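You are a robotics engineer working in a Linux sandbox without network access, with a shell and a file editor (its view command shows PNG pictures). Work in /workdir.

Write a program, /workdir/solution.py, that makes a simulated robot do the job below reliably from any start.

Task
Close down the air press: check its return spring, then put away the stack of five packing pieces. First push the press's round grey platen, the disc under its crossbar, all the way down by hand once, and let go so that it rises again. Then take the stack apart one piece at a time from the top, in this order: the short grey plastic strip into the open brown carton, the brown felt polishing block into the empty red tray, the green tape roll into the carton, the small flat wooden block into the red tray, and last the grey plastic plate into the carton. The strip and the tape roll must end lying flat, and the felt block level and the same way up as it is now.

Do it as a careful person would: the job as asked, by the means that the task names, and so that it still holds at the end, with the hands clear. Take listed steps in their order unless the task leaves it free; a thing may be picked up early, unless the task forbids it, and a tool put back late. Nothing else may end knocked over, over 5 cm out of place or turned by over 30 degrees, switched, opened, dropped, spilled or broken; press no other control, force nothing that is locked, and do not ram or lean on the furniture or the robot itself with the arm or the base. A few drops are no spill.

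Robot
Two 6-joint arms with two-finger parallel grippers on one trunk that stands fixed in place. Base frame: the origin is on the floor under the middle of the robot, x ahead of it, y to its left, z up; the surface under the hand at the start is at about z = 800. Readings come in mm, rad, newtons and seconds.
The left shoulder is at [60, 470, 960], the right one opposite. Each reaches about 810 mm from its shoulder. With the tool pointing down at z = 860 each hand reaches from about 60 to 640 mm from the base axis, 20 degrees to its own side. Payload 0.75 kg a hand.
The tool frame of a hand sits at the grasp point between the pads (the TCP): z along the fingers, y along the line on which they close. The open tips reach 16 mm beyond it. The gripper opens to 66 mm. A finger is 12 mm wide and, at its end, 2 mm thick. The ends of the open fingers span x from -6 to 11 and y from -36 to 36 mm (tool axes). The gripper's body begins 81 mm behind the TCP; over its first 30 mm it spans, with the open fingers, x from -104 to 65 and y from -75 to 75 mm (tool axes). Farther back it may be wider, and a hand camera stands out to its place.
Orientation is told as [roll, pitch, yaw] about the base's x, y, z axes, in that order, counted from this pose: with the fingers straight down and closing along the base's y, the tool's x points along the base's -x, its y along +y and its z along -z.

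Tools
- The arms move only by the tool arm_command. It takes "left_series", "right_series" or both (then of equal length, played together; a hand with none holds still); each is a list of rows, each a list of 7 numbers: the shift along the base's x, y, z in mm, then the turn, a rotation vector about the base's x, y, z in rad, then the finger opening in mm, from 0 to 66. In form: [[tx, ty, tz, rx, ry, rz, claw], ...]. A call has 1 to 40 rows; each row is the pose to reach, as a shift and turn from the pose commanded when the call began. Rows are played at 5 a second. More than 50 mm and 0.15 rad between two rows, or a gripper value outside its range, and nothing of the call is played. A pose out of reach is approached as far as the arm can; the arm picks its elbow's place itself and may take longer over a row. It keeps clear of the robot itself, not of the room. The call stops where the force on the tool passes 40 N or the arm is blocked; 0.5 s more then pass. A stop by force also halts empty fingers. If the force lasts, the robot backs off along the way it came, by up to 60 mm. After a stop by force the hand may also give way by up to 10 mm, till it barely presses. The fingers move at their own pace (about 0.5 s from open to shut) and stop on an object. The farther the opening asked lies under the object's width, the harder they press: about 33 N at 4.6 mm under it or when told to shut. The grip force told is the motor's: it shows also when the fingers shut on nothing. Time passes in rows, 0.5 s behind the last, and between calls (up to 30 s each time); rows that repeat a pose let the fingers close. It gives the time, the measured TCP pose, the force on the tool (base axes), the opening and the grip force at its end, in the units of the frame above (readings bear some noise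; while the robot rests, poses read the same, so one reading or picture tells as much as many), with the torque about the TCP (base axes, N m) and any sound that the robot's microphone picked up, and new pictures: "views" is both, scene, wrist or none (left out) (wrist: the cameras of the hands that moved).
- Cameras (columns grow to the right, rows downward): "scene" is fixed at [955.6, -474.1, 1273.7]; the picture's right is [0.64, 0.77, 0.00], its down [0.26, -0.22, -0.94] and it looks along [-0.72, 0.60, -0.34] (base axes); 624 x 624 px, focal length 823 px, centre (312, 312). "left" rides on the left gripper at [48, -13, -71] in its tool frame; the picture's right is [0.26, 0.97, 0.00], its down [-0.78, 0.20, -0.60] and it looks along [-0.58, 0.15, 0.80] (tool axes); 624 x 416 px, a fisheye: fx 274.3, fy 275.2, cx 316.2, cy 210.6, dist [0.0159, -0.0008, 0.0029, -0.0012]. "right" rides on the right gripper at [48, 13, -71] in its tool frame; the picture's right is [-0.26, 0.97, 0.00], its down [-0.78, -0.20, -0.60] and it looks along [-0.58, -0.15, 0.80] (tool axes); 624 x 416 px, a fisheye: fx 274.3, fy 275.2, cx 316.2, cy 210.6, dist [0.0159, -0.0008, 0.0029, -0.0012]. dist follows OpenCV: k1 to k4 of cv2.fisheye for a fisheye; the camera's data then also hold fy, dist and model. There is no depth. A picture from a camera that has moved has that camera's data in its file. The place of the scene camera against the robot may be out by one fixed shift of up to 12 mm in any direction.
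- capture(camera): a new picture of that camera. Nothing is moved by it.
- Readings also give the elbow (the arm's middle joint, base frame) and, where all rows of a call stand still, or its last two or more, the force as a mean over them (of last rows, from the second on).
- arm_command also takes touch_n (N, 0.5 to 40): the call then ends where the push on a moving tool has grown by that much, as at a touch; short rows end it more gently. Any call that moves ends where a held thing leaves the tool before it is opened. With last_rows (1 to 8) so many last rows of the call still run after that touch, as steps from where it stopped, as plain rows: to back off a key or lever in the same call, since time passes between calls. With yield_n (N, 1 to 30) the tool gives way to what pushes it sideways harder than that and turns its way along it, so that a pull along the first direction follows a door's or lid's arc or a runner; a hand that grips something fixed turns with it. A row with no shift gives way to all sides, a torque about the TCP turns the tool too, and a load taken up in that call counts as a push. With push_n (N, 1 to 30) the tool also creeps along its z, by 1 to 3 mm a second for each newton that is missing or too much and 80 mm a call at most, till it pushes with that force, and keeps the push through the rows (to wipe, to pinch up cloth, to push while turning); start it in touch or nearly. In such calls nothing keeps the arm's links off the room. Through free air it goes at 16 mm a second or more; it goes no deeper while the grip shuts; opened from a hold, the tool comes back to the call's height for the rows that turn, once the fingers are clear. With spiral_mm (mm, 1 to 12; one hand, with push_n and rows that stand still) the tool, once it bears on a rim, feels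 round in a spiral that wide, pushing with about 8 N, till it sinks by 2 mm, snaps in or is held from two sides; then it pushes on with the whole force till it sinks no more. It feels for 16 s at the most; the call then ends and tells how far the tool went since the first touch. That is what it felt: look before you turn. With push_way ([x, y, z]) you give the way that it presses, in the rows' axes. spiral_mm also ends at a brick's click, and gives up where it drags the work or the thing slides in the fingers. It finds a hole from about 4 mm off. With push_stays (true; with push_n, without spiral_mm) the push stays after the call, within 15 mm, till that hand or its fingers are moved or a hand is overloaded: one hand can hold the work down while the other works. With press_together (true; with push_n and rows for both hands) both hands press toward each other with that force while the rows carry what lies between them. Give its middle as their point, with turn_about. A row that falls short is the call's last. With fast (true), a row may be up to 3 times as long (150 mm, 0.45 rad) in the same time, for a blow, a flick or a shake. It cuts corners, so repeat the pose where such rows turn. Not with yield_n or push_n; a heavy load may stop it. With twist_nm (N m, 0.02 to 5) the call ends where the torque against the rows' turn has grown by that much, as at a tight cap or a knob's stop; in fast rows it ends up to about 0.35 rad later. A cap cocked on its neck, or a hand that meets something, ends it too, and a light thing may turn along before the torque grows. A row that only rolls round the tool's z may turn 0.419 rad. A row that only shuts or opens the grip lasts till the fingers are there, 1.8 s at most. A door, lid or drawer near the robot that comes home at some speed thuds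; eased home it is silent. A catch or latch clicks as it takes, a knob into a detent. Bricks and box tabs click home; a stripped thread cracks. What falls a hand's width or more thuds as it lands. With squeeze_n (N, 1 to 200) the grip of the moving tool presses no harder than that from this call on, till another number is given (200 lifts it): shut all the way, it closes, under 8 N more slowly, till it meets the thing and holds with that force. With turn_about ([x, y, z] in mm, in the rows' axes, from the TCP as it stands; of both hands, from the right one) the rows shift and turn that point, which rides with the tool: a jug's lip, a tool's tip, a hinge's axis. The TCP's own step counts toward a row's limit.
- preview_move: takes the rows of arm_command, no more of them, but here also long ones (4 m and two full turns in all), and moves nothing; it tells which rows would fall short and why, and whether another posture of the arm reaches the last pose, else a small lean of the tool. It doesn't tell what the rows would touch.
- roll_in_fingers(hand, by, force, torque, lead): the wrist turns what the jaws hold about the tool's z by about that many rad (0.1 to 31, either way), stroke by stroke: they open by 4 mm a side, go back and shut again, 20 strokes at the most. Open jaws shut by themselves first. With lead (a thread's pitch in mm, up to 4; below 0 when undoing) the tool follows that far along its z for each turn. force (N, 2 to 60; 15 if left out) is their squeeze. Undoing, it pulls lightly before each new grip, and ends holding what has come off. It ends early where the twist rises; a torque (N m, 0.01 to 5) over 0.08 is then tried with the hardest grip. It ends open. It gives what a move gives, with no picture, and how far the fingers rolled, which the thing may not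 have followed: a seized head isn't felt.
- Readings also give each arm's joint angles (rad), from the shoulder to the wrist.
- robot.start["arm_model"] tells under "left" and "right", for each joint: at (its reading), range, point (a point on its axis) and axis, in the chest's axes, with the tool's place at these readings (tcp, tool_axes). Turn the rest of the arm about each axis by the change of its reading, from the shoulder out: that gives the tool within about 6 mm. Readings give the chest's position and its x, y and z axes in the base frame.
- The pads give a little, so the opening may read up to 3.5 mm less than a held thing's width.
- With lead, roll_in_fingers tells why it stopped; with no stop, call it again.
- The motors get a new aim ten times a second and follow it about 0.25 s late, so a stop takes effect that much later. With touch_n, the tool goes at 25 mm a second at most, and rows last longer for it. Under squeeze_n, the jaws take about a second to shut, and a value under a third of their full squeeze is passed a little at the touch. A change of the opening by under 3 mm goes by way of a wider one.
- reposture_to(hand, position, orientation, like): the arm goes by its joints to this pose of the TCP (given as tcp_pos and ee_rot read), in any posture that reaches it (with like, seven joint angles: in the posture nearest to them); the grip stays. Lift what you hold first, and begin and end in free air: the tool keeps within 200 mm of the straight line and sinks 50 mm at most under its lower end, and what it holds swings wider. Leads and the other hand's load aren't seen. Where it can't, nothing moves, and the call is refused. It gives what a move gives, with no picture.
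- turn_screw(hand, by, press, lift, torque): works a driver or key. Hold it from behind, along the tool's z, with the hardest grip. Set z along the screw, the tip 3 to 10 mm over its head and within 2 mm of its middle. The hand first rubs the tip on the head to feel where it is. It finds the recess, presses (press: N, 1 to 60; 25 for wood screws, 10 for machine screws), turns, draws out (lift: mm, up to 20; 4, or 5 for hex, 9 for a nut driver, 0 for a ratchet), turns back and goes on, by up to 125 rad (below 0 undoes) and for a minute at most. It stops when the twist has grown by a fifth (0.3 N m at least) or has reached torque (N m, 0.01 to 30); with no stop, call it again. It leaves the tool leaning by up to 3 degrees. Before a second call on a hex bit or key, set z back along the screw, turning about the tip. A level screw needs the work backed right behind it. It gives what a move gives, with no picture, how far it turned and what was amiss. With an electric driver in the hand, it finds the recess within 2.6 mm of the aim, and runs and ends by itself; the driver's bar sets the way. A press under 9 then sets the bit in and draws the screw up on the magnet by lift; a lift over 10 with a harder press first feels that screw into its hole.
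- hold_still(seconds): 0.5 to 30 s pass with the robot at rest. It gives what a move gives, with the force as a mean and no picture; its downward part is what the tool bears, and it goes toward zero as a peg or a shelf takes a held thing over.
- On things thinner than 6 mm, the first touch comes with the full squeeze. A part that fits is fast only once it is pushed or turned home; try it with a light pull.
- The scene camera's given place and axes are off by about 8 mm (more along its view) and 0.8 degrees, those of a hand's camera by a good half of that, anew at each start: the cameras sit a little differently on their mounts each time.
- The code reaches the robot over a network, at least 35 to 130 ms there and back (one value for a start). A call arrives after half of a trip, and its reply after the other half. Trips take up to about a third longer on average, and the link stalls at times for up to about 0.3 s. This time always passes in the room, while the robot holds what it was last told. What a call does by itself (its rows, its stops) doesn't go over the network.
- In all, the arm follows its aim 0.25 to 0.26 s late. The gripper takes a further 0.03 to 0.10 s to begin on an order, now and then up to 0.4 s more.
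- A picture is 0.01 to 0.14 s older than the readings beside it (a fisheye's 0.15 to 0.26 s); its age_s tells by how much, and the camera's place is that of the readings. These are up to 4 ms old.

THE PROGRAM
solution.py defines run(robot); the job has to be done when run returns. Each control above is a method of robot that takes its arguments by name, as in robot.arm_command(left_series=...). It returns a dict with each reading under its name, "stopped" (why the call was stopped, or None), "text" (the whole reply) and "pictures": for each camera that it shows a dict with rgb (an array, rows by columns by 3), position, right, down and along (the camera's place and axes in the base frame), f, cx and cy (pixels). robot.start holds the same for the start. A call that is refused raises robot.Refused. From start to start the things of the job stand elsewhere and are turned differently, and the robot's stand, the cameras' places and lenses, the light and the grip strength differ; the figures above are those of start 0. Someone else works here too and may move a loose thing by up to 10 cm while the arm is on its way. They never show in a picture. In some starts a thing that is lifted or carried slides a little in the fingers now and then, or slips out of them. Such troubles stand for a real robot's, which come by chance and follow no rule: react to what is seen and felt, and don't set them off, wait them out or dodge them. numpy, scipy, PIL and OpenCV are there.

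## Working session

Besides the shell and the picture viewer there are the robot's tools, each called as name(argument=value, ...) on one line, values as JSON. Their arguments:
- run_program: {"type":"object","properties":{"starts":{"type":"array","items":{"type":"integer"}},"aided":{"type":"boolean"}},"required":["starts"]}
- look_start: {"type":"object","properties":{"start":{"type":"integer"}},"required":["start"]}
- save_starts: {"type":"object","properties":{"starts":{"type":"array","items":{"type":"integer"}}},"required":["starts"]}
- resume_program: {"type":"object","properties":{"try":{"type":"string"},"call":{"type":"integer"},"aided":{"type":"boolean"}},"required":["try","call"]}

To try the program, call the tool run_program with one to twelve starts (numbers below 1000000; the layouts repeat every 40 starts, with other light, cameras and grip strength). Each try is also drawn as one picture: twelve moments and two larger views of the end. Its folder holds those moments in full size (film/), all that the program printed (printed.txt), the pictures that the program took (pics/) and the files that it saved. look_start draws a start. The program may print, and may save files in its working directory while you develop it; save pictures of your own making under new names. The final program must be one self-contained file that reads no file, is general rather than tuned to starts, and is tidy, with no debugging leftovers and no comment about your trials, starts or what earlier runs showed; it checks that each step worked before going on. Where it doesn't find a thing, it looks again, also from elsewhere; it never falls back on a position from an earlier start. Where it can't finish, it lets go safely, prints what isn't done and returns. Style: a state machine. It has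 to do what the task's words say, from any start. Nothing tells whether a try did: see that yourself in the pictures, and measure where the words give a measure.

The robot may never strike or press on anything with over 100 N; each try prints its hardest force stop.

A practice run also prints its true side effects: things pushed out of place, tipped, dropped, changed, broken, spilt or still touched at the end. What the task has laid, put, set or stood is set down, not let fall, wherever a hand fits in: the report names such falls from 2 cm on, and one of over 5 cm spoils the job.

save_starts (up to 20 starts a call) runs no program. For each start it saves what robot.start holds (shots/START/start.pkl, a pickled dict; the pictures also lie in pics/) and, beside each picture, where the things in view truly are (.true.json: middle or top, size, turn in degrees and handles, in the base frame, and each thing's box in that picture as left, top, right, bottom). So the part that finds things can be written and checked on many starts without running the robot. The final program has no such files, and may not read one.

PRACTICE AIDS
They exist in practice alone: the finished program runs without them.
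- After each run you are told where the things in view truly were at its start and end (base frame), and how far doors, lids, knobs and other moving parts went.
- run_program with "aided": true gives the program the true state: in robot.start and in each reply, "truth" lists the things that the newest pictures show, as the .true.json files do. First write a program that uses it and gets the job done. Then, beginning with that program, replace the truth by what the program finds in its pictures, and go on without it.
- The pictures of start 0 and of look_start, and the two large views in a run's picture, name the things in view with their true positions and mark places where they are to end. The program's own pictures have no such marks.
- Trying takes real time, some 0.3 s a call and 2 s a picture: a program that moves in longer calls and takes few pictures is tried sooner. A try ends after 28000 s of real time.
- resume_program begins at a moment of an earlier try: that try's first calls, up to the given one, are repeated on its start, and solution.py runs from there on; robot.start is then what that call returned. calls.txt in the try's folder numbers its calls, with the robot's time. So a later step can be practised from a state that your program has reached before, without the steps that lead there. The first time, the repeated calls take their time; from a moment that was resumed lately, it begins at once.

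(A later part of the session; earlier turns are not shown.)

```bash
cd /workdir; mkdir -p tools tmp; cat > tools/common.py <<'E'
import json,pickle,glob,os,numpy as np
def truth(s):
    T={}
    for c in ('scene','left','right'):
        for t in json.load(open(f'/workdir/shots/{s}/pics/000_{c}.true.json'))['things']:
            T.setdefault(t['name'],t)
    return T
def start(s): return pickle.load(open(f'/workdir/shots/{s}/start.pkl','rb'))
E
python3 - <<'E'
import sys; sys.path.insert(0,'tools')
from common import *
for n in ["press platen","short grey plastic strip","felt polishing block","insulating tape","wooden packing piece","grey plastic plate","coaster carton","red parts tray","clamp pad","pine blank"]:
    print(n)
    for s in range(30):
        t=truth(s).get(n)
        if t: print('  ',s,t['centre'],t.get('size'),t.get('yaw'),t.get('foot_top_z'),t.get('axis',''),t.get('shut_open',''))
        else: print('  ',s,None)
for s in range(30):
    S=start(s);p=S['pictures']['scene']
    print(s,p['position'],p['along'],p['f'],S['left_tcp_pos'],S['right_tcp_pos'],S['chest position'],[k for k in truth(s) if k not in truth(0)])
E
```

```text
press platen
   0 [651.0, -43.0, 946.0] None None None [0.0, 0.0, -1.0] [0.0, 70.0]
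   1 [651.0, -93.0, 946.0] None None None [0.0, 0.0, -1.0] [0.0, 70.0]
   2 [701.0, -143.0, 946.0] None None None [0.0, 0.0, -1.0] [0.0, 70.0]
   3 [701.0, -93.0, 946.0] None None None [0.0, 0.0, -1.0] [0.0, 70.0]
   4 [651.0, -193.0, 946.0] None None None [0.0, 0.0, -1.0] [0.0, 70.0]
   5 [651.0, -43.0, 946.0] None None None [0.0, 0.0, -1.0] [0.0, 70.0]
   6 [651.0, -43.0, 946.0] None None None [0.0, 0.0, -1.0] [0.0, 70.0]
   7 [651.0, -43.0, 946.0] None None None [0.0, 0.0, -1.0] [0.0, 70.0]
   8 [651.0, -93.0, 946.0] None None None [0.0, 0.0, -1.0] [0.0, 70.0]
   9 [651.0, -143.0, 946.0] None None None [0.0, 0.0, -1.0] [0.0, 70.0]
   10 [651.0, -143.0, 946.0] None None None [0.0, 0.0, -1.0] [0.0, 70.0]
   11 [651.0, -93.0, 946.0] None None None [0.0, 0.0, -1.0] [0.0, 70.0]
   12 [701.0, -93.0, 946.0] None None None [0.0, 0.0, -1.0] [0.0, 70.0]
   13 [651.0, -93.0, 946.0] None None None [0.0, 0.0, -1.0] [0.0, 70.0]
   14 [701.0, -143.0, 946.0] None None None [0.0, 0.0, -1.0] [0.0, 70.0]
   15 [651.0, -93.0, 946.0] None None None [0.0, 0.0, -1.0] [0.0, 70.0]
   16 [651.0, -43.0, 946.0] None None None [0.0, 0.0, -1.0] [0.0, 70.0]
   17 [651.0, -93.0, 946.0] None None None [0.0, 0.0, -1.0] [0.0, 70.0]
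   18 [651.0, -143.0, 946.0] None None None [0.0, 0.0, -1.0] [0.0, 70.0]
   19 [751.0, -193.0, 946.0] None None None [0.0, 0.0, -1.0] [0.0, 70.0]
   20 [651.0, -93.0, 946.0] None None None [0.0, 0.0, -1.0] [0.0, 70.0]
   21 [651.0, -143.0, 946.0] None None None [0.0, 0.0, -1.0] [0.0, 70.0]
   22 [651.0, -43.0, 946.0] None None None [0.0, 0.0, -1.0] [0.0, 70.0]
   23 [701.0, -143.0, 946.0] None None None [0.0, 0.0, -1.0] [0.0, 70.0]
   24 [651.0, -93.0, 946.0] None None None [0.0, 0.0, -1.0] [0.0, 70.0]
   25 [651.0, -143.0, 946.0] None None None [0.0, 0.0, -1.0] [0.0, 70.0]
   26 [651.0, -93.0, 946.0] None None None [0.0, 0.0, -1.0] [0.0, 70.0]
   27 [651.0, -93.0, 946.0] None None None [0.0, 0.0, -1.0] [0.0, 70.0]
   28 [701.0, -93.0, 946.0] None None None [0.0, 0.0, -1.0] [0.0, 70.0]
   29 [651.0, -93.0, 946.0] None None None [0.0, 0.0, -1.0] [0.0, 70.0]
short grey plastic strip
   0 [360.0, -30.0, 882.0] [86.0, 18.0, 16.0] -90.0 [874.0, 890.0]  
   1 [360.0, -80.0, 882.0] [86.0, 18.0, 16.0] -90.0 [874.0, 890.0]  
   2 [410.0, -130.0, 882.0] [86.0, 18.0, 16.0] -90.0 [874.0, 890.0]  
   3 [410.0, -80.0, 882.0] [86.0, 18.0, 16.0] -90.0 [874.0, 890.0]  
   4 [360.0, -180.0, 882.0] [86.0, 18.0, 16.0] -90.0 [874.0, 890.0]  
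   5 [360.0, -30.0, 882.0] [86.0, 18.0, 16.0] -90.0 [874.0, 890.0]  
   6 [360.0, -30.0, 882.0] [86.0, 18.0, 16.0] -90.0 [874.0, 890.0]  
   7 [360.0, -30.0, 882.0] [86.0, 18.0, 16.0] -90.0 [874.0, 890.0]  
   8 [360.0, -80.0, 882.0] [86.0, 18.0, 16.0] -90.0 [874.0, 890.0]  
   9 [360.0, -130.0, 882.0] [86.0, 18.0, 16.0] -90.0 [874.0, 890.0]  
   10 [360.0, -130.0, 882.0] [86.0, 18.0, 16.0] -90.0 [874.0, 890.0]  
   11 [360.0, -80.0, 882.0] [86.0, 18.0, 16.0] -90.0 [874.0, 890.0]  
   12 [410.0, -80.0, 882.0] [86.0, 18.0, 16.0] -90.0 [874.0, 890.0]  
   13 [360.0, -80.0, 882.0] [86.0, 18.0, 16.0] -90.0 [874.0, 890.0]  
   14 [410.0, -130.0, 882.0] [86.0, 18.0, 16.0] -90.0 [874.0, 890.0]  
   15 [360.0, -80.0, 882.0] [86.0, 18.0, 16.0] -90.0 [874.0, 890.0]  
   16 [360.0, -30.0, 882.0] [86.0, 18.0, 16.0] -90.0 [874.0, 890.0]  
   17 [360.0, -80.0, 882.0] [86.0, 18.0, 16.0] -90.0 [874.0, 890.0]  
   18 [360.0, -130.0, 882.0] [86.0, 18.0, 16.0] -90.0 [874.0, 890.0]  
   19 [460.0, -180.0, 882.0] [86.0, 18.0, 16.0] -90.0 [874.0, 890.0]  
   20 [360.0, -80.0, 882.0] [86.0, 18.0, 16.0] -90.0 [874.0, 890.0]  
   21 [360.0, -130.0, 882.0] [86.0, 18.0, 16.0] -90.0 [874.0, 890.0]  
   22 [360.0, -30.0, 882.0] [86.0, 18.0, 16.0] -90.0 [874.0, 890.0]  
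   23 [410.0, -130.0, 882.0] [86.0, 18.0, 16.0] -90.0 [874.0, 890.0]  
   24 [360.0, -80.0, 882.0] [86.0, 18.0, 16.0] -90.0 [874.0, 890.0]  
   25 [360.0, -130.0, 882.0] [86.0, 18.0, 16.0] -90.0 [874.0, 890.0]  
   26 [360.0, -80.0, 882.0] [86.0, 18.0, 16.0] -90.0 [874.0, 890.0]  
   27 [360.0, -80.0, 882.0] [86.0, 18.0, 16.0] -90.0 [874.0, 890.0]  
   28 [410.0, -80.0, 882.0] [86.0, 18.0, 16.0] -90.0 [874.0, 890.0]  
   29 [360.0, -80.0, 882.0] [86.0, 18.0, 16.0] -90.0 [874.0, 890.0]  
felt polishing block
   0 [360.0, -30.0, 858.0] [60.0, 40.0, 32.0] -90.0 [842.0, 874.0]  
   1 [360.0, -80.0, 858.0] [60.0, 40.0, 32.0] -90.0 [842.0, 874.0]  
   2 [410.0, -130.0, 858.0] [60.0, 40.0, 32.0] -90.0 [842.0, 874.0]  
   3 [410.0, -80.0, 858.0] [60.0, 40.0, 32.0] -90.0 [842.0, 874.0]  
   4 [360.0, -180.0, 858.0] [60.0, 40.0, 32.0] -90.0 [842.0, 874.0]  
   5 [360.0, -30.0, 858.0] [60.0, 40.0, 32.0] -90.0 [842.0, 874.0]  
   6 [360.0, -30.0, 858.0] [60.0, 40.0, 32.0] -90.0 [842.0, 874.0]  
   7 [360.0, -30.0, 858.0] [60.0, 40.0, 32.0] -90.0 [842.0, 874.0]  
   8 [360.0, -80.0, 858.0] [60.0, 40.0, 32.0] -90.0 [842.0, 874.0]  
   9 [360.0, -130.0, 858.0] [60.0, 40.0, 32.0] -90.0 [842.0, 874.0]  
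   10 [360.0, -130.0, 858.0] [60.0, 40.0, 32.0] -90.0 [842.0, 874.0]  
   11 [360.0, -80.0, 858.0] [60.0, 40.0, 32.0] -90.0 [842.0, 874.0]  
   12 [410.0, -80.0, 858.0] [60.0, 40.0, 32.0] -90.0 [842.0, 874.0]  
   13 [360.0, -80.0, 858.0] [60.0, 40.0, 32.0] -90.0 [842.0, 874.0]  
   14 [410.0, -130.0, 858.0] [60.0, 40.0, 32.0] -90.0 [842.0, 874.0]  
   15 [360.0, -80.0, 858.0] [60.0, 40.0, 32.0] -90.0 [842.0, 874.0]  
   16 [360.0, -30.0, 858.0] [60.0, 40.0, 32.0] -90.0 [842.0, 874.0]  
   17 [360.0, -80.0, 858.0] [60.0, 40.0, 32.0] -90.0 [842.0, 874.0]  
   18 [360.0, -130.0, 858.0] [60.0, 40.0, 32.0] -90.0 [842.0, 874.0]  
   19 [460.0, -180.0, 858.0] [60.0, 40.0, 32.0] -90.0 [842.0, 874.0]  
   20 [360.0, -80.0, 858.0] [60.0, 40.0, 32.0] -90.0 [842.0, 874.0]  
   21 [360.0, -130.0, 858.0] [60.0, 40.0, 32.0] -90.0 [842.0, 874.0]  
   22 [360.0, -30.0, 858.0] [60.0, 40.0, 32.0] -90.0 [842.0, 874.0]  
   23 [410.0, -130.0, 858.0] [60.0, 40.0, 32.0] -90.0 [842.0, 874.0]  
   24 [360.0, -80.0, 858.0] [60.0, 40.0, 32.0] -90.0 [842.0, 874.0]  
   25 [360.0, -130.0, 858.0] [60.0, 40.0, 32.0] -90.0 [842.0, 874.0]  
   26 [360.0, -80.0, 858.0] [60.0, 40.0, 32.0] -90.0 [842.0, 874.0]  
   27 [360.0, -80.0, 858.0] [60.0, 40.0, 32.0] -90.0 [842.0, 874.0]  
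   28 [410.0, -80.0, 858.0] [60.0, 40.0, 32.0] -90.0 [842.0, 874.0]  
   29 [360.0, -80.0, 858.0] [60.0, 40.0, 32.0] -90.0 [842.0, 874.0]  
insulating tape
   0 [360.0, -30.0, 832.0] [62.0, 62.0, 19.0] -90.0 [823.0, 842.0]  
   1 [360.0, -80.0, 832.0] [62.0, 62.0, 19.0] -90.0 [823.0, 842.0]  
   2 [410.0, -130.0, 832.0] [62.0, 62.0, 19.0] -90.0 [823.0, 842.0]  
   3 [410.0, -80.0, 832.0] [62.0, 62.0, 19.0] -90.0 [823.0, 842.0]  
   4 [360.0, -180.0, 832.0] [62.0, 62.0, 19.0] -90.0 [823.0, 842.0]  
   5 [360.0, -30.0, 832.0] [62.0, 62.0, 19.0] -90.0 [823.0, 842.0]  
   6 [360.0, -30.0, 832.0] [62.0, 62.0, 19.0] -90.0 [823.0, 842.0]  
   7 [360.0, -30.0, 832.0] [62.0, 62.0, 19.0] -90.0 [823.0, 842.0]  
   8 [360.0, -80.0, 832.0] [62.0, 62.0, 19.0] -90.0 [823.0, 842.0]  
   9 [360.0, -130.0, 832.0] [62.0, 62.0, 19.0] -90.0 [823.0, 842.0]  
   10 [360.0, -130.0, 832.0] [62.0, 62.0, 19.0] -90.0 [823.0, 842.0]  
   11 [360.0, -80.0, 832.0] [62.0, 62.0, 19.0] -90.0 [823.0, 842.0]  
   12 [410.0, -80.0, 832.0] [62.0, 62.0, 19.0] -90.0 [823.0, 842.0]  
   13 [360.0, -80.0, 832.0] [62.0, 62.0, 19.0] -90.0 [823.0, 842.0]  
   14 [410.0, -130.0, 832.0] [62.0, 62.0, 19.0] -90.0 [823.0, 842.0]  
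   15 [360.0, -80.0, 832.0] [62.0, 62.0, 19.0] -90.0 [823.0, 842.0]  
   16 [360.0, -30.0, 832.0] [62.0, 62.0, 19.0] -90.0 [823.0, 842.0]  
   17 [360.0, -80.0, 832.0] [62.0, 62.0, 19.0] -90.0 [823.0, 842.0]  
   18 [360.0, -130.0, 832.0] [62.0, 62.0, 19.0] -90.0 [823.0, 842.0]  
   19 [460.0, -180.0, 832.0] [62.0, 62.0, 19.0] -90.0 [823.0, 842.0]  
   20 [360.0, -80.0, 832.0] [62.0, 62.0, 19.0] -90.0 [823.0, 842.0]  
   21 [360.0, -130.0, 832.0] [62.0, 62.0, 19.0] -90.0 [823.0, 842.0]  
   22 [360.0, -30.0, 832.0] [62.0, 62.0, 19.0] -90.0 [823.0, 842.0]  
   23 [410.0, -130.0, 832.0] [62.0, 62.0, 19.0] -90.0 [823.0, 842.0]  
   24 [360.0, -80.0, 832.0] [62.0, 62.0, 19.0] -90.0 [823.0, 842.0]  
   25 [360.0, -130.0, 832.0] [62.0, 62.0, 19.0] -90.0 [823.0, 842.0]  
   26 [360.0, -80.0, 832.0] [62.0, 62.0, 19.0] -90.0 [823.0, 842.0]  
   27 [360.0, -80.0, 832.0] [62.0, 62.0, 19.0] -90.0 [823.0, 842.0]  
   28 [410.0, -80.0, 832.0] [62.0, 62.0, 19.0] -90.0 [823.0, 842.0]  
   29 [360.0, -80.0, 832.0] [62.0, 62.0, 19.0] -90.0 [823.0, 842.0]  
wooden packing piece
   0 [360.0, -30.0, 819.0] [43.0, 50.0, 8.0] -90.0 [815.0, 823.0]  
   1 [360.0, -80.0, 819.0] [43.0, 50.0, 8.0] -90.0 [815.0, 823.0]  
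   2 [410.0, -130.0, 819.0] [43.0, 50.0, 8.0] -90.0 [815.0, 823.0]  
   3 [410.0, -80.0, 819.0] [43.0, 50.0, 8.0] -90.0 [815.0, 823.0]  
   4 [360.0, -180.0, 819.0] [43.0, 50.0, 8.0] -90.0 [815.0, 823.0]  
   5 [360.0, -30.0, 819.0] [43.0, 50.0, 8.0] -90.0 [815.0, 823.0]  
   6 [360.0, -30.0, 819.0] [43.0, 50.0, 8.0] -90.0 [815.0, 823.0]  
   7 [360.0, -30.0, 819.0] [43.0, 50.0, 8.0] -90.0 [815.0, 823.0]  
   8 [360.0, -80.0, 819.0] [43.0, 50.0, 8.0] -90.0 [815.0, 823.0]  
   9 [360.0, -130.0, 819.0] [43.0, 50.0, 8.0] -90.0 [815.0, 823.0]  
   10 [360.0, -130.0, 819.0] [43.0, 50.0, 8.0] -90.0 [815.0, 823.0]  
   11 [360.0, -80.0, 819.0] [43.0, 50.0, 8.0] -90.0 [815.0, 823.0]  
   12 [410.0, -80.0, 819.0] [43.0, 50.0, 8.0] -90.0 [815.0, 823.0]  
   13 [360.0, -80.0, 819.0] [43.0, 50.0, 8.0] -90.0 [815.0, 823.0]  
   14 [410.0, -130.0, 819.0] [43.0, 50.0, 8.0] -90.0 [815.0, 823.0]  
   15 [360.0, -80.0, 819.0] [43.0, 50.0, 8.0] -90.0 [815.0, 823.0]  
   16 [360.0, -30.0, 819.0] [43.0, 50.0, 8.0] -90.0 [815.0, 823.0]  
   17 [360.0, -80.0, 819.0] [43.0, 50.0, 8.0] -90.0 [815.0, 823.0]  
   18 [360.0, -130.0, 819.0] [43.0, 50.0, 8.0] -90.0 [815.0, 823.0]  
   19 [460.0, -180.0, 819.0] [43.0, 50.0, 8.0] -90.0 [815.0, 823.0]  
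   20 [360.0, -80.0, 819.0] [43.0, 50.0, 8.0] -90.0 [815.0, 823.0]  
   21 [360.0, -130.0, 819.0] [43.0, 50.0, 8.0] -90.0 [815.0, 823.0]  
   22 [360.0, -30.0, 819.0] [43.0, 50.0, 8.0] -90.0 [815.0, 823.0]  
   23 [410.0, -130.0, 819.0] [43.0, 50.0, 8.0] -90.0 [815.0, 823.0]  
   24 [360.0, -80.0, 819.0] [43.0, 50.0, 8.0] -90.0 [815.0, 823.0]  
   25 [360.0, -130.0, 819.0] [43.0, 50.0, 8.0] -90.0 [815.0, 823.0]  
   26 [360.0, -80.0, 819.0] [43.0, 50.0, 8.0] -90.0 [815.0, 823.0]  
   27 [360.0, -80.0, 819.0] [43.0, 50.0, 8.0] -90.0 [815.0, 823.0]  
   28 [410.0, -80.0, 819.0] [43.0, 50.0, 8.0] -90.0 [815.0, 823.0]  
   29 [360.0, -80.0, 819.0] [43.0, 50.0, 8.0] -90.0 [815.0, 823.0]  
grey plastic plate
   0 [360.0, -30.0, 807.0] [87.0, 51.0, 15.0] -90.0 [800.0, 815.0]  
   1 [360.0, -80.0, 807.0] [87.0, 51.0, 15.0] -90.0 [800.0, 815.0]  
   2 [410.0, -130.0, 807.0] [87.0, 51.0, 15.0] -90.0 [800.0, 815.0]  
   3 [410.0, -80.0, 807.0] [87.0, 51.0, 15.0] -90.0 [800.0, 815.0]  
   4 [360.0, -180.0, 807.0] [87.0, 51.0, 15.0] -90.0 [800.0, 815.0]  
   5 [360.0, -30.0, 807.0] [87.0, 51.0, 15.0] -90.0 [800.0, 815.0]  
   6 [360.0, -30.0, 807.0] [87.0, 51.0, 15.0] -90.0 [800.0, 815.0]  
   7 [360.0, -30.0, 807.0] [87.0, 51.0, 15.0] -90.0 [800.0, 815.0]  
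   8 [360.0, -80.0, 807.0] [87.0, 51.0, 15.0] -90.0 [800.0, 815.0]  
   9 [360.0, -130.0, 807.0] [87.0, 51.0, 15.0] -90.0 [800.0, 815.0]  
   10 [360.0, -130.0, 807.0] [87.0, 51.0, 15.0] -90.0 [800.0, 815.0]  
   11 [360.0, -80.0, 807.0] [87.0, 51.0, 15.0] -90.0 [800.0, 815.0]  
   12 [410.0, -80.0, 807.0] [87.0, 51.0, 15.0] -90.0 [800.0, 815.0]  
   13 [360.0, -80.0, 807.0] [87.0, 51.0, 15.0] -90.0 [800.0, 815.0]  
   14 [410.0, -130.0, 807.0] [87.0, 51.0, 15.0] -90.0 [800.0, 815.0]  
   15 [360.0, -80.0, 807.0] [87.0, 51.0, 15.0] -90.0 [800.0, 815.0]  
   16 [360.0, -30.0, 807.0] [87.0, 51.0, 15.0] -90.0 [800.0, 815.0]  
   17 [360.0, -80.0, 807.0] [87.0, 51.0, 15.0] -90.0 [800.0, 815.0]  
   18 [360.0, -130.0, 807.0] [87.0, 51.0, 15.0] -90.0 [800.0, 815.0]  
   19 [460.0, -180.0, 807.0] [87.0, 51.0, 15.0] -90.0 [800.0, 815.0]  
   20 [360.0, -80.0, 807.0] [87.0, 51.0, 15.0] -90.0 [800.0, 815.0]  
   21 [360.0, -130.0, 807.0] [87.0, 51.0, 15.0] -90.0 [800.0, 815.0]  
   22 [360.0, -30.0, 807.0] [87.0, 51.0, 15.0] -90.0 [800.0, 815.0]  
   23 [410.0, -130.0, 807.0] [87.0, 51.0, 15.0] -90.0 [800.0, 815.0]  
   24 [360.0, -80.0, 807.0] [87.0, 51.0, 15.0] -90.0 [800.0, 815.0]  
   25 [360.0, -130.0, 807.0] [87.0, 51.0, 15.0] -90.0 [800.0, 815.0]  
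   26 [360.0, -80.0, 807.0] [87.0, 51.0, 15.0] -90.0 [800.0, 815.0]  
   27 [360.0, -80.0, 807.0] [87.0, 51.0, 15.0] -90.0 [800.0, 815.0]  
   28 [410.0, -80.0, 807.0] [87.0, 51.0, 15.0] -90.0 [800.0, 815.0]  
   29 [360.0, -80.0, 807.0] [87.0, 51.0, 15.0] -90.0 [800.0, 815.0]  
coaster carton
   0 [411.0, 162.0, 822.0] [118.0, 118.0, 45.0] 75.0 [800.0, 845.0]  
   1 [348.0, 107.0, 822.0] [118.0, 118.0, 45.0] -8.0 [800.0, 845.0]  
   2 [448.0, 25.0, 822.0] [118.0, 118.0, 45.0] -31.0 [800.0, 845.0]  
   3 [466.0, 76.0, 822.0] [118.0, 118.0, 45.0] -171.0 [800.0, 845.0]  
   4 [370.0, 14.0, 822.0] [118.0, 118.0, 45.0] -82.0 [800.0, 845.0]  
   5 [414.0, 131.0, 822.0] [118.0, 118.0, 45.0] 77.0 [800.0, 845.0]  
   6 [369.0, 173.0, 822.0] [118.0, 118.0, 45.0] 71.0 [800.0, 845.0]  
   7 [360.0, 104.0, 822.0] [118.0, 118.0, 45.0] -110.0 [800.0, 845.0]  
   8 [405.0, 84.0, 822.0] [118.0, 118.0, 45.0] 6.0 [800.0, 845.0]  
   9 [349.0, 16.0, 822.0] [118.0, 118.0, 45.0] -85.0 [800.0, 845.0]  
   10 [392.0, 32.0, 822.0] [118.0, 118.0, 45.0] 166.0 [800.0, 845.0]  
   11 [341.0, 95.0, 822.0] [118.0, 118.0, 45.0] 158.0 [800.0, 845.0]  
   12 [431.0, 130.0, 822.0] [118.0, 118.0, 45.0] 83.0 [800.0, 845.0]  
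   13 [375.0, 99.0, 822.0] [118.0, 118.0, 45.0] -28.0 [800.0, 845.0]  
   14 [452.0, 58.0, 822.0] [118.0, 118.0, 45.0] -109.0 [800.0, 845.0]  
   15 [386.0, 65.0, 822.0] [118.0, 118.0, 45.0] 135.0 [800.0, 845.0]  
   16 [352.0, 192.0, 822.0] [118.0, 118.0, 45.0] -160.0 [800.0, 845.0]  
   17 [366.0, 98.0, 822.0] [118.0, 118.0, 45.0] 55.0 [800.0, 845.0]  
   18 [392.0, 29.0, 822.0] [118.0, 118.0, 45.0] -34.0 [800.0, 845.0]  
   19 [496.0, -3.0, 822.0] [118.0, 118.0, 45.0] -35.0 [800.0, 845.0]  
   20 [420.0, 44.0, 822.0] [118.0, 118.0, 45.0] -80.0 [800.0, 845.0]  
   21 [408.0, 50.0, 822.0] [118.0, 118.0, 45.0] -95.0 [800.0, 845.0]  
   22 [407.0, 189.0, 822.0] [118.0, 118.0, 45.0] 97.0 [800.0, 845.0]  
   23 [454.0, 59.0, 822.0] [118.0, 118.0, 45.0] -65.0 [800.0, 845.0]  
   24 [403.0, 120.0, 822.0] [118.0, 118.0, 45.0] -97.0 [800.0, 845.0]  
   25 [405.0, 26.0, 822.0] [118.0, 118.0, 45.0] -32.0 [800.0, 845.0]  
   26 [394.0, 143.0, 822.0] [118.0, 118.0, 45.0] 20.0 [800.0, 845.0]  
   27 [356.0, 141.0, 822.0] [118.0, 118.0, 45.0] 130.0 [800.0, 845.0]  
   28 [437.0, 65.0, 822.0] [118.0, 118.0, 45.0] -52.0 [800.0, 845.0]  
   29 [406.0, 61.0, 822.0] [118.0, 118.0, 45.0] -83.0 [800.0, 845.0]  
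red parts tray
   0 [310.0, -171.0, 816.0] [150.0, 130.0, 32.0] -10.0 [800.0, 832.0]  
   1 [295.0, -250.0, 816.0] [150.0, 130.0, 32.0] -178.0 [800.0, 832.0]  
   2 [387.0, -280.0, 816.0] [150.0, 130.0, 32.0] 0.0 [800.0, 832.0]  
   3 [349.0, -269.0, 816.0] [150.0, 130.0, 32.0] 163.0 [800.0, 832.0]  
   4 [302.0, -361.0, 816.0] [150.0, 130.0, 32.0] -154.0 [800.0, 832.0]  
   5 [335.0, -177.0, 816.0] [150.0, 130.0, 32.0] -179.0 [800.0, 832.0]  
   6 [319.0, -155.0, 816.0] [150.0, 130.0, 32.0] -1.0 [800.0, 832.0]  
   7 [318.0, -175.0, 816.0] [150.0, 130.0, 32.0] -105.0 [800.0, 832.0]  
   8 [324.0, -254.0, 816.0] [150.0, 130.0, 32.0] -157.0 [800.0, 832.0]  
   9 [328.0, -265.0, 816.0] [150.0, 130.0, 32.0] -174.0 [800.0, 832.0]  
   10 [329.0, -285.0, 816.0] [150.0, 130.0, 32.0] 15.0 [800.0, 832.0]  
   11 [323.0, -251.0, 816.0] [150.0, 130.0, 32.0] -102.0 [800.0, 832.0]  
   12 [378.0, -245.0, 816.0] [150.0, 130.0, 32.0] -113.0 [800.0, 832.0]  
   13 [321.0, -216.0, 816.0] [150.0, 130.0, 32.0] 2.0 [800.0, 832.0]  
   14 [392.0, -300.0, 816.0] [150.0, 130.0, 32.0] -114.0 [800.0, 832.0]  
   15 [329.0, -277.0, 816.0] [150.0, 130.0, 32.0] 178.0 [800.0, 832.0]  
   16 [291.0, -226.0, 816.0] [150.0, 130.0, 32.0] 175.0 [800.0, 832.0]  
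   17 [316.0, -274.0, 816.0] [150.0, 130.0, 32.0] 178.0 [800.0, 832.0]  
   18 [330.0, -314.0, 816.0] [150.0, 130.0, 32.0] -167.0 [800.0, 832.0]  
   19 [377.0, -316.0, 816.0] [150.0, 130.0, 32.0] -168.0 [800.0, 832.0]  
   20 [320.0, -218.0, 816.0] [150.0, 130.0, 32.0] -86.0 [800.0, 832.0]  
   21 [330.0, -279.0, 816.0] [150.0, 130.0, 32.0] 72.0 [800.0, 832.0]  
   22 [338.0, -161.0, 816.0] [150.0, 130.0, 32.0] 178.0 [800.0, 832.0]  
   23 [336.0, -296.0, 816.0] [150.0, 130.0, 32.0] 146.0 [800.0, 832.0]  
   24 [313.0, -274.0, 816.0] [150.0, 130.0, 32.0] 169.0 [800.0, 832.0]  
   25 [342.0, -296.0, 816.0] [150.0, 130.0, 32.0] -168.0 [800.0, 832.0]  
   26 [317.0, -242.0, 816.0] [150.0, 130.0, 32.0] -174.0 [800.0, 832.0]  
   27 [341.0, -261.0, 816.0] [150.0, 130.0, 32.0] -54.0 [800.0, 832.0]  
   28 [373.0, -236.0, 816.0] [150.0, 130.0, 32.0] -80.0 [800.0, 832.0]  
   29 [295.0, -260.0, 816.0] [150.0, 130.0, 32.0] -136.0 [800.0, 832.0]  
clamp pad
   0 [527.0, -134.0, 830.0] None None None [0.0, 1.0, 0.0] [0.0, 30.0]
   1 [527.0, -184.0, 830.0] None None None [0.0, 1.0, 0.0] [0.0, 30.0]
   2 [577.0, -234.0, 830.0] None None None [0.0, 1.0, 0.0] [0.0, 30.0]
   3 [577.0, -184.0, 830.0] None None None [0.0, 1.0, 0.0] [0.0, 30.0]
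   4 [527.0, -284.0, 830.0] None None None [0.0, 1.0, 0.0] [0.0, 30.0]
   5 [527.0, -134.0, 830.0] None None None [0.0, 1.0, 0.0] [0.0, 30.0]
   6 [527.0, -134.0, 830.0] None None None [0.0, 1.0, 0.0] [0.0, 30.0]
   7 [527.0, -134.0, 830.0] None None None [0.0, 1.0, 0.0] [0.0, 30.0]
   8 [527.0, -184.0, 830.0] None None None [0.0, 1.0, 0.0] [0.0, 30.0]
   9 [527.0, -234.0, 830.0] None None None [0.0, 1.0, 0.0] [0.0, 30.0]
   10 [527.0, -234.0, 830.0] None None None [0.0, 1.0, 0.0] [0.0, 30.0]
   11 [527.0, -184.0, 830.0] None None None [0.0, 1.0, 0.0] [0.0, 30.0]
   12 [577.0, -184.0, 830.0] None None None [0.0, 1.0, 0.0] [0.0, 30.0]
   13 [527.0, -184.0, 830.0] None None None [0.0, 1.0, 0.0] [0.0, 30.0]
   14 [577.0, -234.0, 830.0] None None None [0.0, 1.0, 0.0] [0.0, 30.0]
   15 [527.0, -184.0, 830.0] None None None [0.0, 1.0, 0.0] [0.0, 30.0]
   16 [527.0, -134.0, 830.0] None None None [0.0, 1.0, 0.0] [0.0, 30.0]
   17 [527.0, -184.0, 830.0] None None None [0.0, 1.0, 0.0] [0.0, 30.0]
   18 [527.0, -234.0, 830.0] None None None [0.0, 1.0, 0.0] [0.0, 30.0]
   19 None
   20 [527.0, -184.0, 830.0] None None None [0.0, 1.0, 0.0] [0.0, 30.0]
   21 [527.0, -234.0, 830.0] None None None [0.0, 1.0, 0.0] [0.0, 30.0]
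   22 [527.0, -134.0, 830.0] None None None [0.0, 1.0, 0.0] [0.0, 30.0]
   23 [577.0, -234.0, 830.0] None None None [0.0, 1.0, 0.0] [0.0, 30.0]
   24 [527.0, -184.0, 830.0] None None None [0.0, 1.0, 0.0] [0.0, 30.0]
   25 [527.0, -234.0, 830.0] None None None [0.0, 1.0, 0.0] [0.0, 30.0]
   26 [527.0, -184.0, 830.0] None None None [0.0, 1.0, 0.0] [0.0, 30.0]
   27 [527.0, -184.0, 830.0] None None None [0.0, 1.0, 0.0] [0.0, 30.0]
   28 [577.0, -184.0, 830.0] None None None [0.0, 1.0, 0.0] [0.0, 30.0]
   29 [527.0, -184.0, 830.0] None None None [0.0, 1.0, 0.0] [0.0, 30.0]
pine blank
   0 [572.0, 247.0, 834.0] [95.0, 95.0, 12.0] -88.0 [828.0, 840.0]  
   1 [572.0, 197.0, 834.0] [95.0, 95.0, 12.0] -88.0 [828.0, 840.0]  
   2 [622.0, 147.0, 834.0] [95.0, 95.0, 12.0] -88.0 [828.0, 840.0]  
   3 [622.0, 197.0, 834.0] [95.0, 95.0, 12.0] -88.0 [828.0, 840.0]  
   4 None
   5 None
   6 [572.0, 247.0, 834.0] [95.0, 95.0, 12.0] -88.0 [828.0, 840.0]  
   7 [572.0, 247.0, 834.0] [95.0, 95.0, 12.0] -88.0 [828.0, 840.0]  
   8 [572.0, 197.0, 834.0] [95.0, 95.0, 12.0] -88.0 [828.0, 840.0]  
   9 None
   10 [572.0, 147.0, 834.0] [95.0, 95.0, 12.0] -88.0 [828.0, 840.0]  
   11 [572.0, 197.0, 834.0] [95.0, 95.0, 12.0] -88.0 [828.0, 840.0]  
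   12 None
   13 [572.0, 197.0, 834.0] [95.0, 95.0, 12.0] -88.0 [828.0, 840.0]  
   14 [622.0, 147.0, 834.0] [95.0, 95.0, 12.0] -88.0 [828.0, 840.0]  
   15 [572.0, 197.0, 834.0] [95.0, 95.0, 12.0] -88.0 [828.0, 840.0]  
   16 [572.0, 247.0, 834.0] [95.0, 95.0, 12.0] -88.0 [828.0, 840.0]  
   17 [572.0, 197.0, 834.0] [95.0, 95.0, 12.0] -88.0 [828.0, 840.0]  
   18 [569.0, 262.0, 834.0] [95.0, 95.0, 12.0] -89.0 [828.0, 840.0]  
   19 None
   20 [572.0, 197.0, 834.0] [95.0, 95.0, 12.0] -88.0 [828.0, 840.0]  
   21 [572.0, 147.0, 834.0] [95.0, 95.0, 12.0] -88.0 [828.0, 840.0]  
   22 [572.0, 247.0, 834.0] [95.0, 95.0, 12.0] -88.0 [828.0, 840.0]  
   23 [622.0, 147.0, 834.0] [95.0, 95.0, 12.0] -88.0 [828.0, 840.0]  
   24 [572.0, 197.0, 834.0] [95.0, 95.0, 12.0] -88.0 [828.0, 840.0]  
   25 [569.0, 262.0, 834.0] [95.0, 95.0, 12.0] -89.0 [828.0, 840.0]  
   26 [572.0, 197.0, 834.0] [95.0, 95.0, 12.0] -88.0 [828.0, 840.0]  
   27 [572.0, 197.0, 834.0] [95.0, 95.0, 12.0] -88.0 [828.0, 840.0]  
   28 None
   29 [572.0, 197.0, 834.0] [95.0, 95.0, 12.0] -88.0 [828.0, 840.0]  
0 [ 955.6 -474.1 1273.7] [-0.7205  0.6018 -0.3446] 822.6 [262.1, 124.8, 1106.4] [273.2, -97.3, 1105.5] [0.0, -0.1, 960.0] []
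1 [ 696.8  627.8 1213.3] [-0.4361 -0.8652 -0.2475] 578.0 [274.4, 94.3, 1105.5] [295.2, -195.5, 1107.1] [0.1, -0.1, 960.0] ['black suction head', 'blue parts box', 'grooved pine coaster']
2 [ 902.7  457.5 1255.3] [-0.61   -0.7353 -0.2954] 643.2 [288.1, 33.8, 1105.2] [301.1, -185.8, 1136.6] [-0.0, 0.2, 960.0] []
3 [1046.3  778.9 1385.5] [-0.5546 -0.7601 -0.3386] 857.2 [280.3, 75.9, 1105.7] [306.0, -177.5, 1106.8] [-0.1, -0.2, 960.1] []
4 [ 987.8  656.5 1256.3] [-0.7221 -0.6557 -0.2207] 510.9 [300.4, 470.1, 1157.9] [294.9, -297.2, 1164.3] [0.1, 0.2, 959.9] ['grooved pine coaster', 'cork pad']
5 [ 843.3  562.9 1261.7] [-0.5753 -0.7561 -0.3119] 693.2 [261.9, 125.9, 1137.5] [309.8, -172.2, 1140.3] [-0.0, 0.2, 960.2] ['black suction head']
6 [ 805.3  599.6 1335.9] [-0.524  -0.7478 -0.4077] 635.2 [313.8, 165.9, 1106.2] [258.3, -132.2, 1132.0] [0.1, 0.0, 959.9] ['blue parts box']
7 [ 906.4  510.1 1189.6] [-0.6829 -0.7068 -0.1846] 716.7 [270.5, 105.9, 1106.3] [302.5, -184.3, 1106.4] [0.2, 0.1, 959.9] ['black suction head', 'clear acrylic offcut', 'grooved pine coaster']
8 [ 908.5  879.5 1251.5] [-0.4836 -0.8503 -0.2076] 857.2 [285.2, 54.5, 1105.0] [301.7, -185.4, 1106.7] [-0.0, -0.2, 960.0] ['black suction head', 'grooved pine coaster']
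9 [ 876.2  741.4 1277.3] [-0.6107 -0.7543 -0.2409] 545.4 [300.6, 470.1, 1157.9] [296.9, -295.4, 1179.4] [-0.0, -0.2, 960.0] ['work lamp button', 'cork pad', 'grooved pine coaster', 'green cork tray']
10 [ 694.7  555.7 1229. ] [-0.4224 -0.8633 -0.2761] 594.5 [288.5, 33.6, 1107.4] [329.1, -258.7, 1107.0] [0.1, -0.2, 960.0] ['black suction head', 'grooved pine coaster', 'transfer pusher', 'cork scrap']
11 [ 825.8  546.4 1152.1] [-0.6063 -0.7821 -0.144 ] 604.5 [280.0, 78.0, 1105.4] [312.0, -167.5, 1106.0] [-0.1, -0.0, 960.0] ['grooved pine coaster', 'black suction head', 'blue parts box']
12 [ 742.2  579.6 1332.5] [-0.4108 -0.8031 -0.4315] 569.2 [282.2, 67.7, 1105.4] [258.1, -131.5, 1106.7] [0.2, -0.0, 960.0] []
13 [ 651.2  621.3 1333.4] [-0.3466 -0.8412 -0.415 ] 603.5 [279.7, 78.2, 1105.2] [311.3, -169.2, 1107.0] [-0.1, 0.0, 960.1] ['grooved pine coaster', 'black suction head']
14 [ 940.2  788.5 1441.1] [-0.4647 -0.792  -0.3961] 857.2 [287.6, 39.0, 1105.0] [301.3, -185.8, 1107.0] [0.1, -0.0, 959.9] []
15 [ 985.6  825.1 1273.2] [-0.5554 -0.8012 -0.2228] 857.2 [276.9, 85.9, 1105.3] [290.7, -202.5, 1106.6] [0.1, -0.1, 960.0] ['black suction head', 'blue parts box']
16 [ 912.8  534.9 1187.9] [-0.701  -0.6866 -0.1927] 641.8 [274.5, 94.1, 1105.5] [313.3, -165.7, 1106.8] [0.1, -0.2, 959.8] ['black suction head', 'grooved pine coaster', 'clear acrylic offcut']
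17 [ 819.7  549.9 1173.3] [-0.5901 -0.7867 -0.1813] 611.0 [282.6, 65.2, 1105.3] [295.0, -196.1, 1138.7] [-0.0, 0.1, 960.1] []
18 [1234.3 1413.6 1348.7] [-0.5052 -0.8433 -0.1836] 857.2 [396.6, 470.7, 1102.0] [337.1, -247.2, 1106.6] [0.2, -0.1, 959.9] ['cork pad', 'grooved pine coaster', 'green cork tray']
19 [1069.   715.9 1460.1] [-0.5254 -0.7509 -0.4001] 857.2 [287.3, 41.7, 1105.4] [292.9, -298.6, 1143.8] [-0.0, -0.2, 959.9] []
20 [1256.9 -667.1 1444.8] [-0.7688  0.5032 -0.3945] 857.2 [284.9, 55.7, 1105.9] [294.6, -196.5, 1107.0] [0.0, -0.0, 959.9] ['black suction head', 'grooved pine coaster']
21 [ 878.   876.  1198.3] [-0.4584 -0.8749 -0.1559] 857.2 [288.9, 32.0, 1104.9] [286.6, -208.3, 1155.2] [-0.1, 0.0, 959.9] ['blue parts box']
22 [ 822.2  614.4 1270.2] [-0.5452 -0.771  -0.3292] 653.9 [311.7, 169.0, 1106.6] [270.1, -104.3, 1105.8] [-0.2, -0.1, 960.0] ['blue parts box']
23 [ 957.   858.4 1246. ] [-0.4832 -0.8517 -0.2028] 857.2 [283.9, 62.7, 1105.3] [332.5, -254.7, 1106.8] [-0.1, 0.2, 959.9] ['black suction head']
24 [ 725.2  954.2 1344.8] [-0.3159 -0.8981 -0.306 ] 857.2 [280.9, 73.9, 1105.6] [289.5, -203.6, 1107.0] [0.0, 0.1, 960.1] ['black suction head', 'grooved pine coaster']
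25 [-384.9 -363.4 1263.6] [ 0.8635  0.3917 -0.3177] 614.8 [396.5, 470.0, 1103.2] [323.5, -265.7, 1107.1] [0.1, 0.1, 960.0] ['cork pad', 'grooved pine coaster', 'green cork tray']
26 [ 770.9  567.5 1323.2] [-0.4977 -0.7647 -0.4092] 592.8 [279.9, 78.1, 1126.5] [263.5, -121.9, 1106.1] [-0.0, 0.0, 960.0] []
27 [1069.1  811.2 1234.3] [-0.639  -0.7473 -0.1824] 857.2 [276.9, 86.4, 1105.3] [297.6, -192.0, 1106.4] [-0.1, 0.1, 960.1] ['black suction head', 'grooved pine coaster', 'blue parts box']
28 [ 861.7  940.8 1239.3] [-0.3924 -0.8992 -0.1935] 857.2 [280.4, 73.2, 1105.2] [292.7, -199.9, 1106.5] [-0.1, 0.1, 960.1] []
29 [1145.6  675.4 1288.9] [-0.7018 -0.6719 -0.2366] 857.2 [288.6, 35.6, 1104.8] [301.1, -187.1, 1107.0] [-0.2, 0.2, 960.0] ['black suction head', 'grooved pine coaster']
```

```bash
cd /workdir; python3 - <<'E'
from PIL import Image
for k in range(2):
    W=Image.new('RGB',(624*3,624*3))
    for i in range(9):
        W.paste(Image.open(f'shots/{i+9*k}/pics/000_scene.png'),(624*(i%3),624*(i//3)))
    W.save(f'tmp/scenes{k}.png')
W=Image.new('RGB',(624*3,416*4))
for i in range(6):
    W.paste(Image.open(f'shots/{i}/pics/000_right.png'),(624*(i%3),832*(i//3)))
    W.paste(Image.open(f'shots/{i}/pics/000_left.png'),(624*(i%3),832*(i//3)+416))
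W.save('tmp/wr.png')
E
```

```text
(no output)
```

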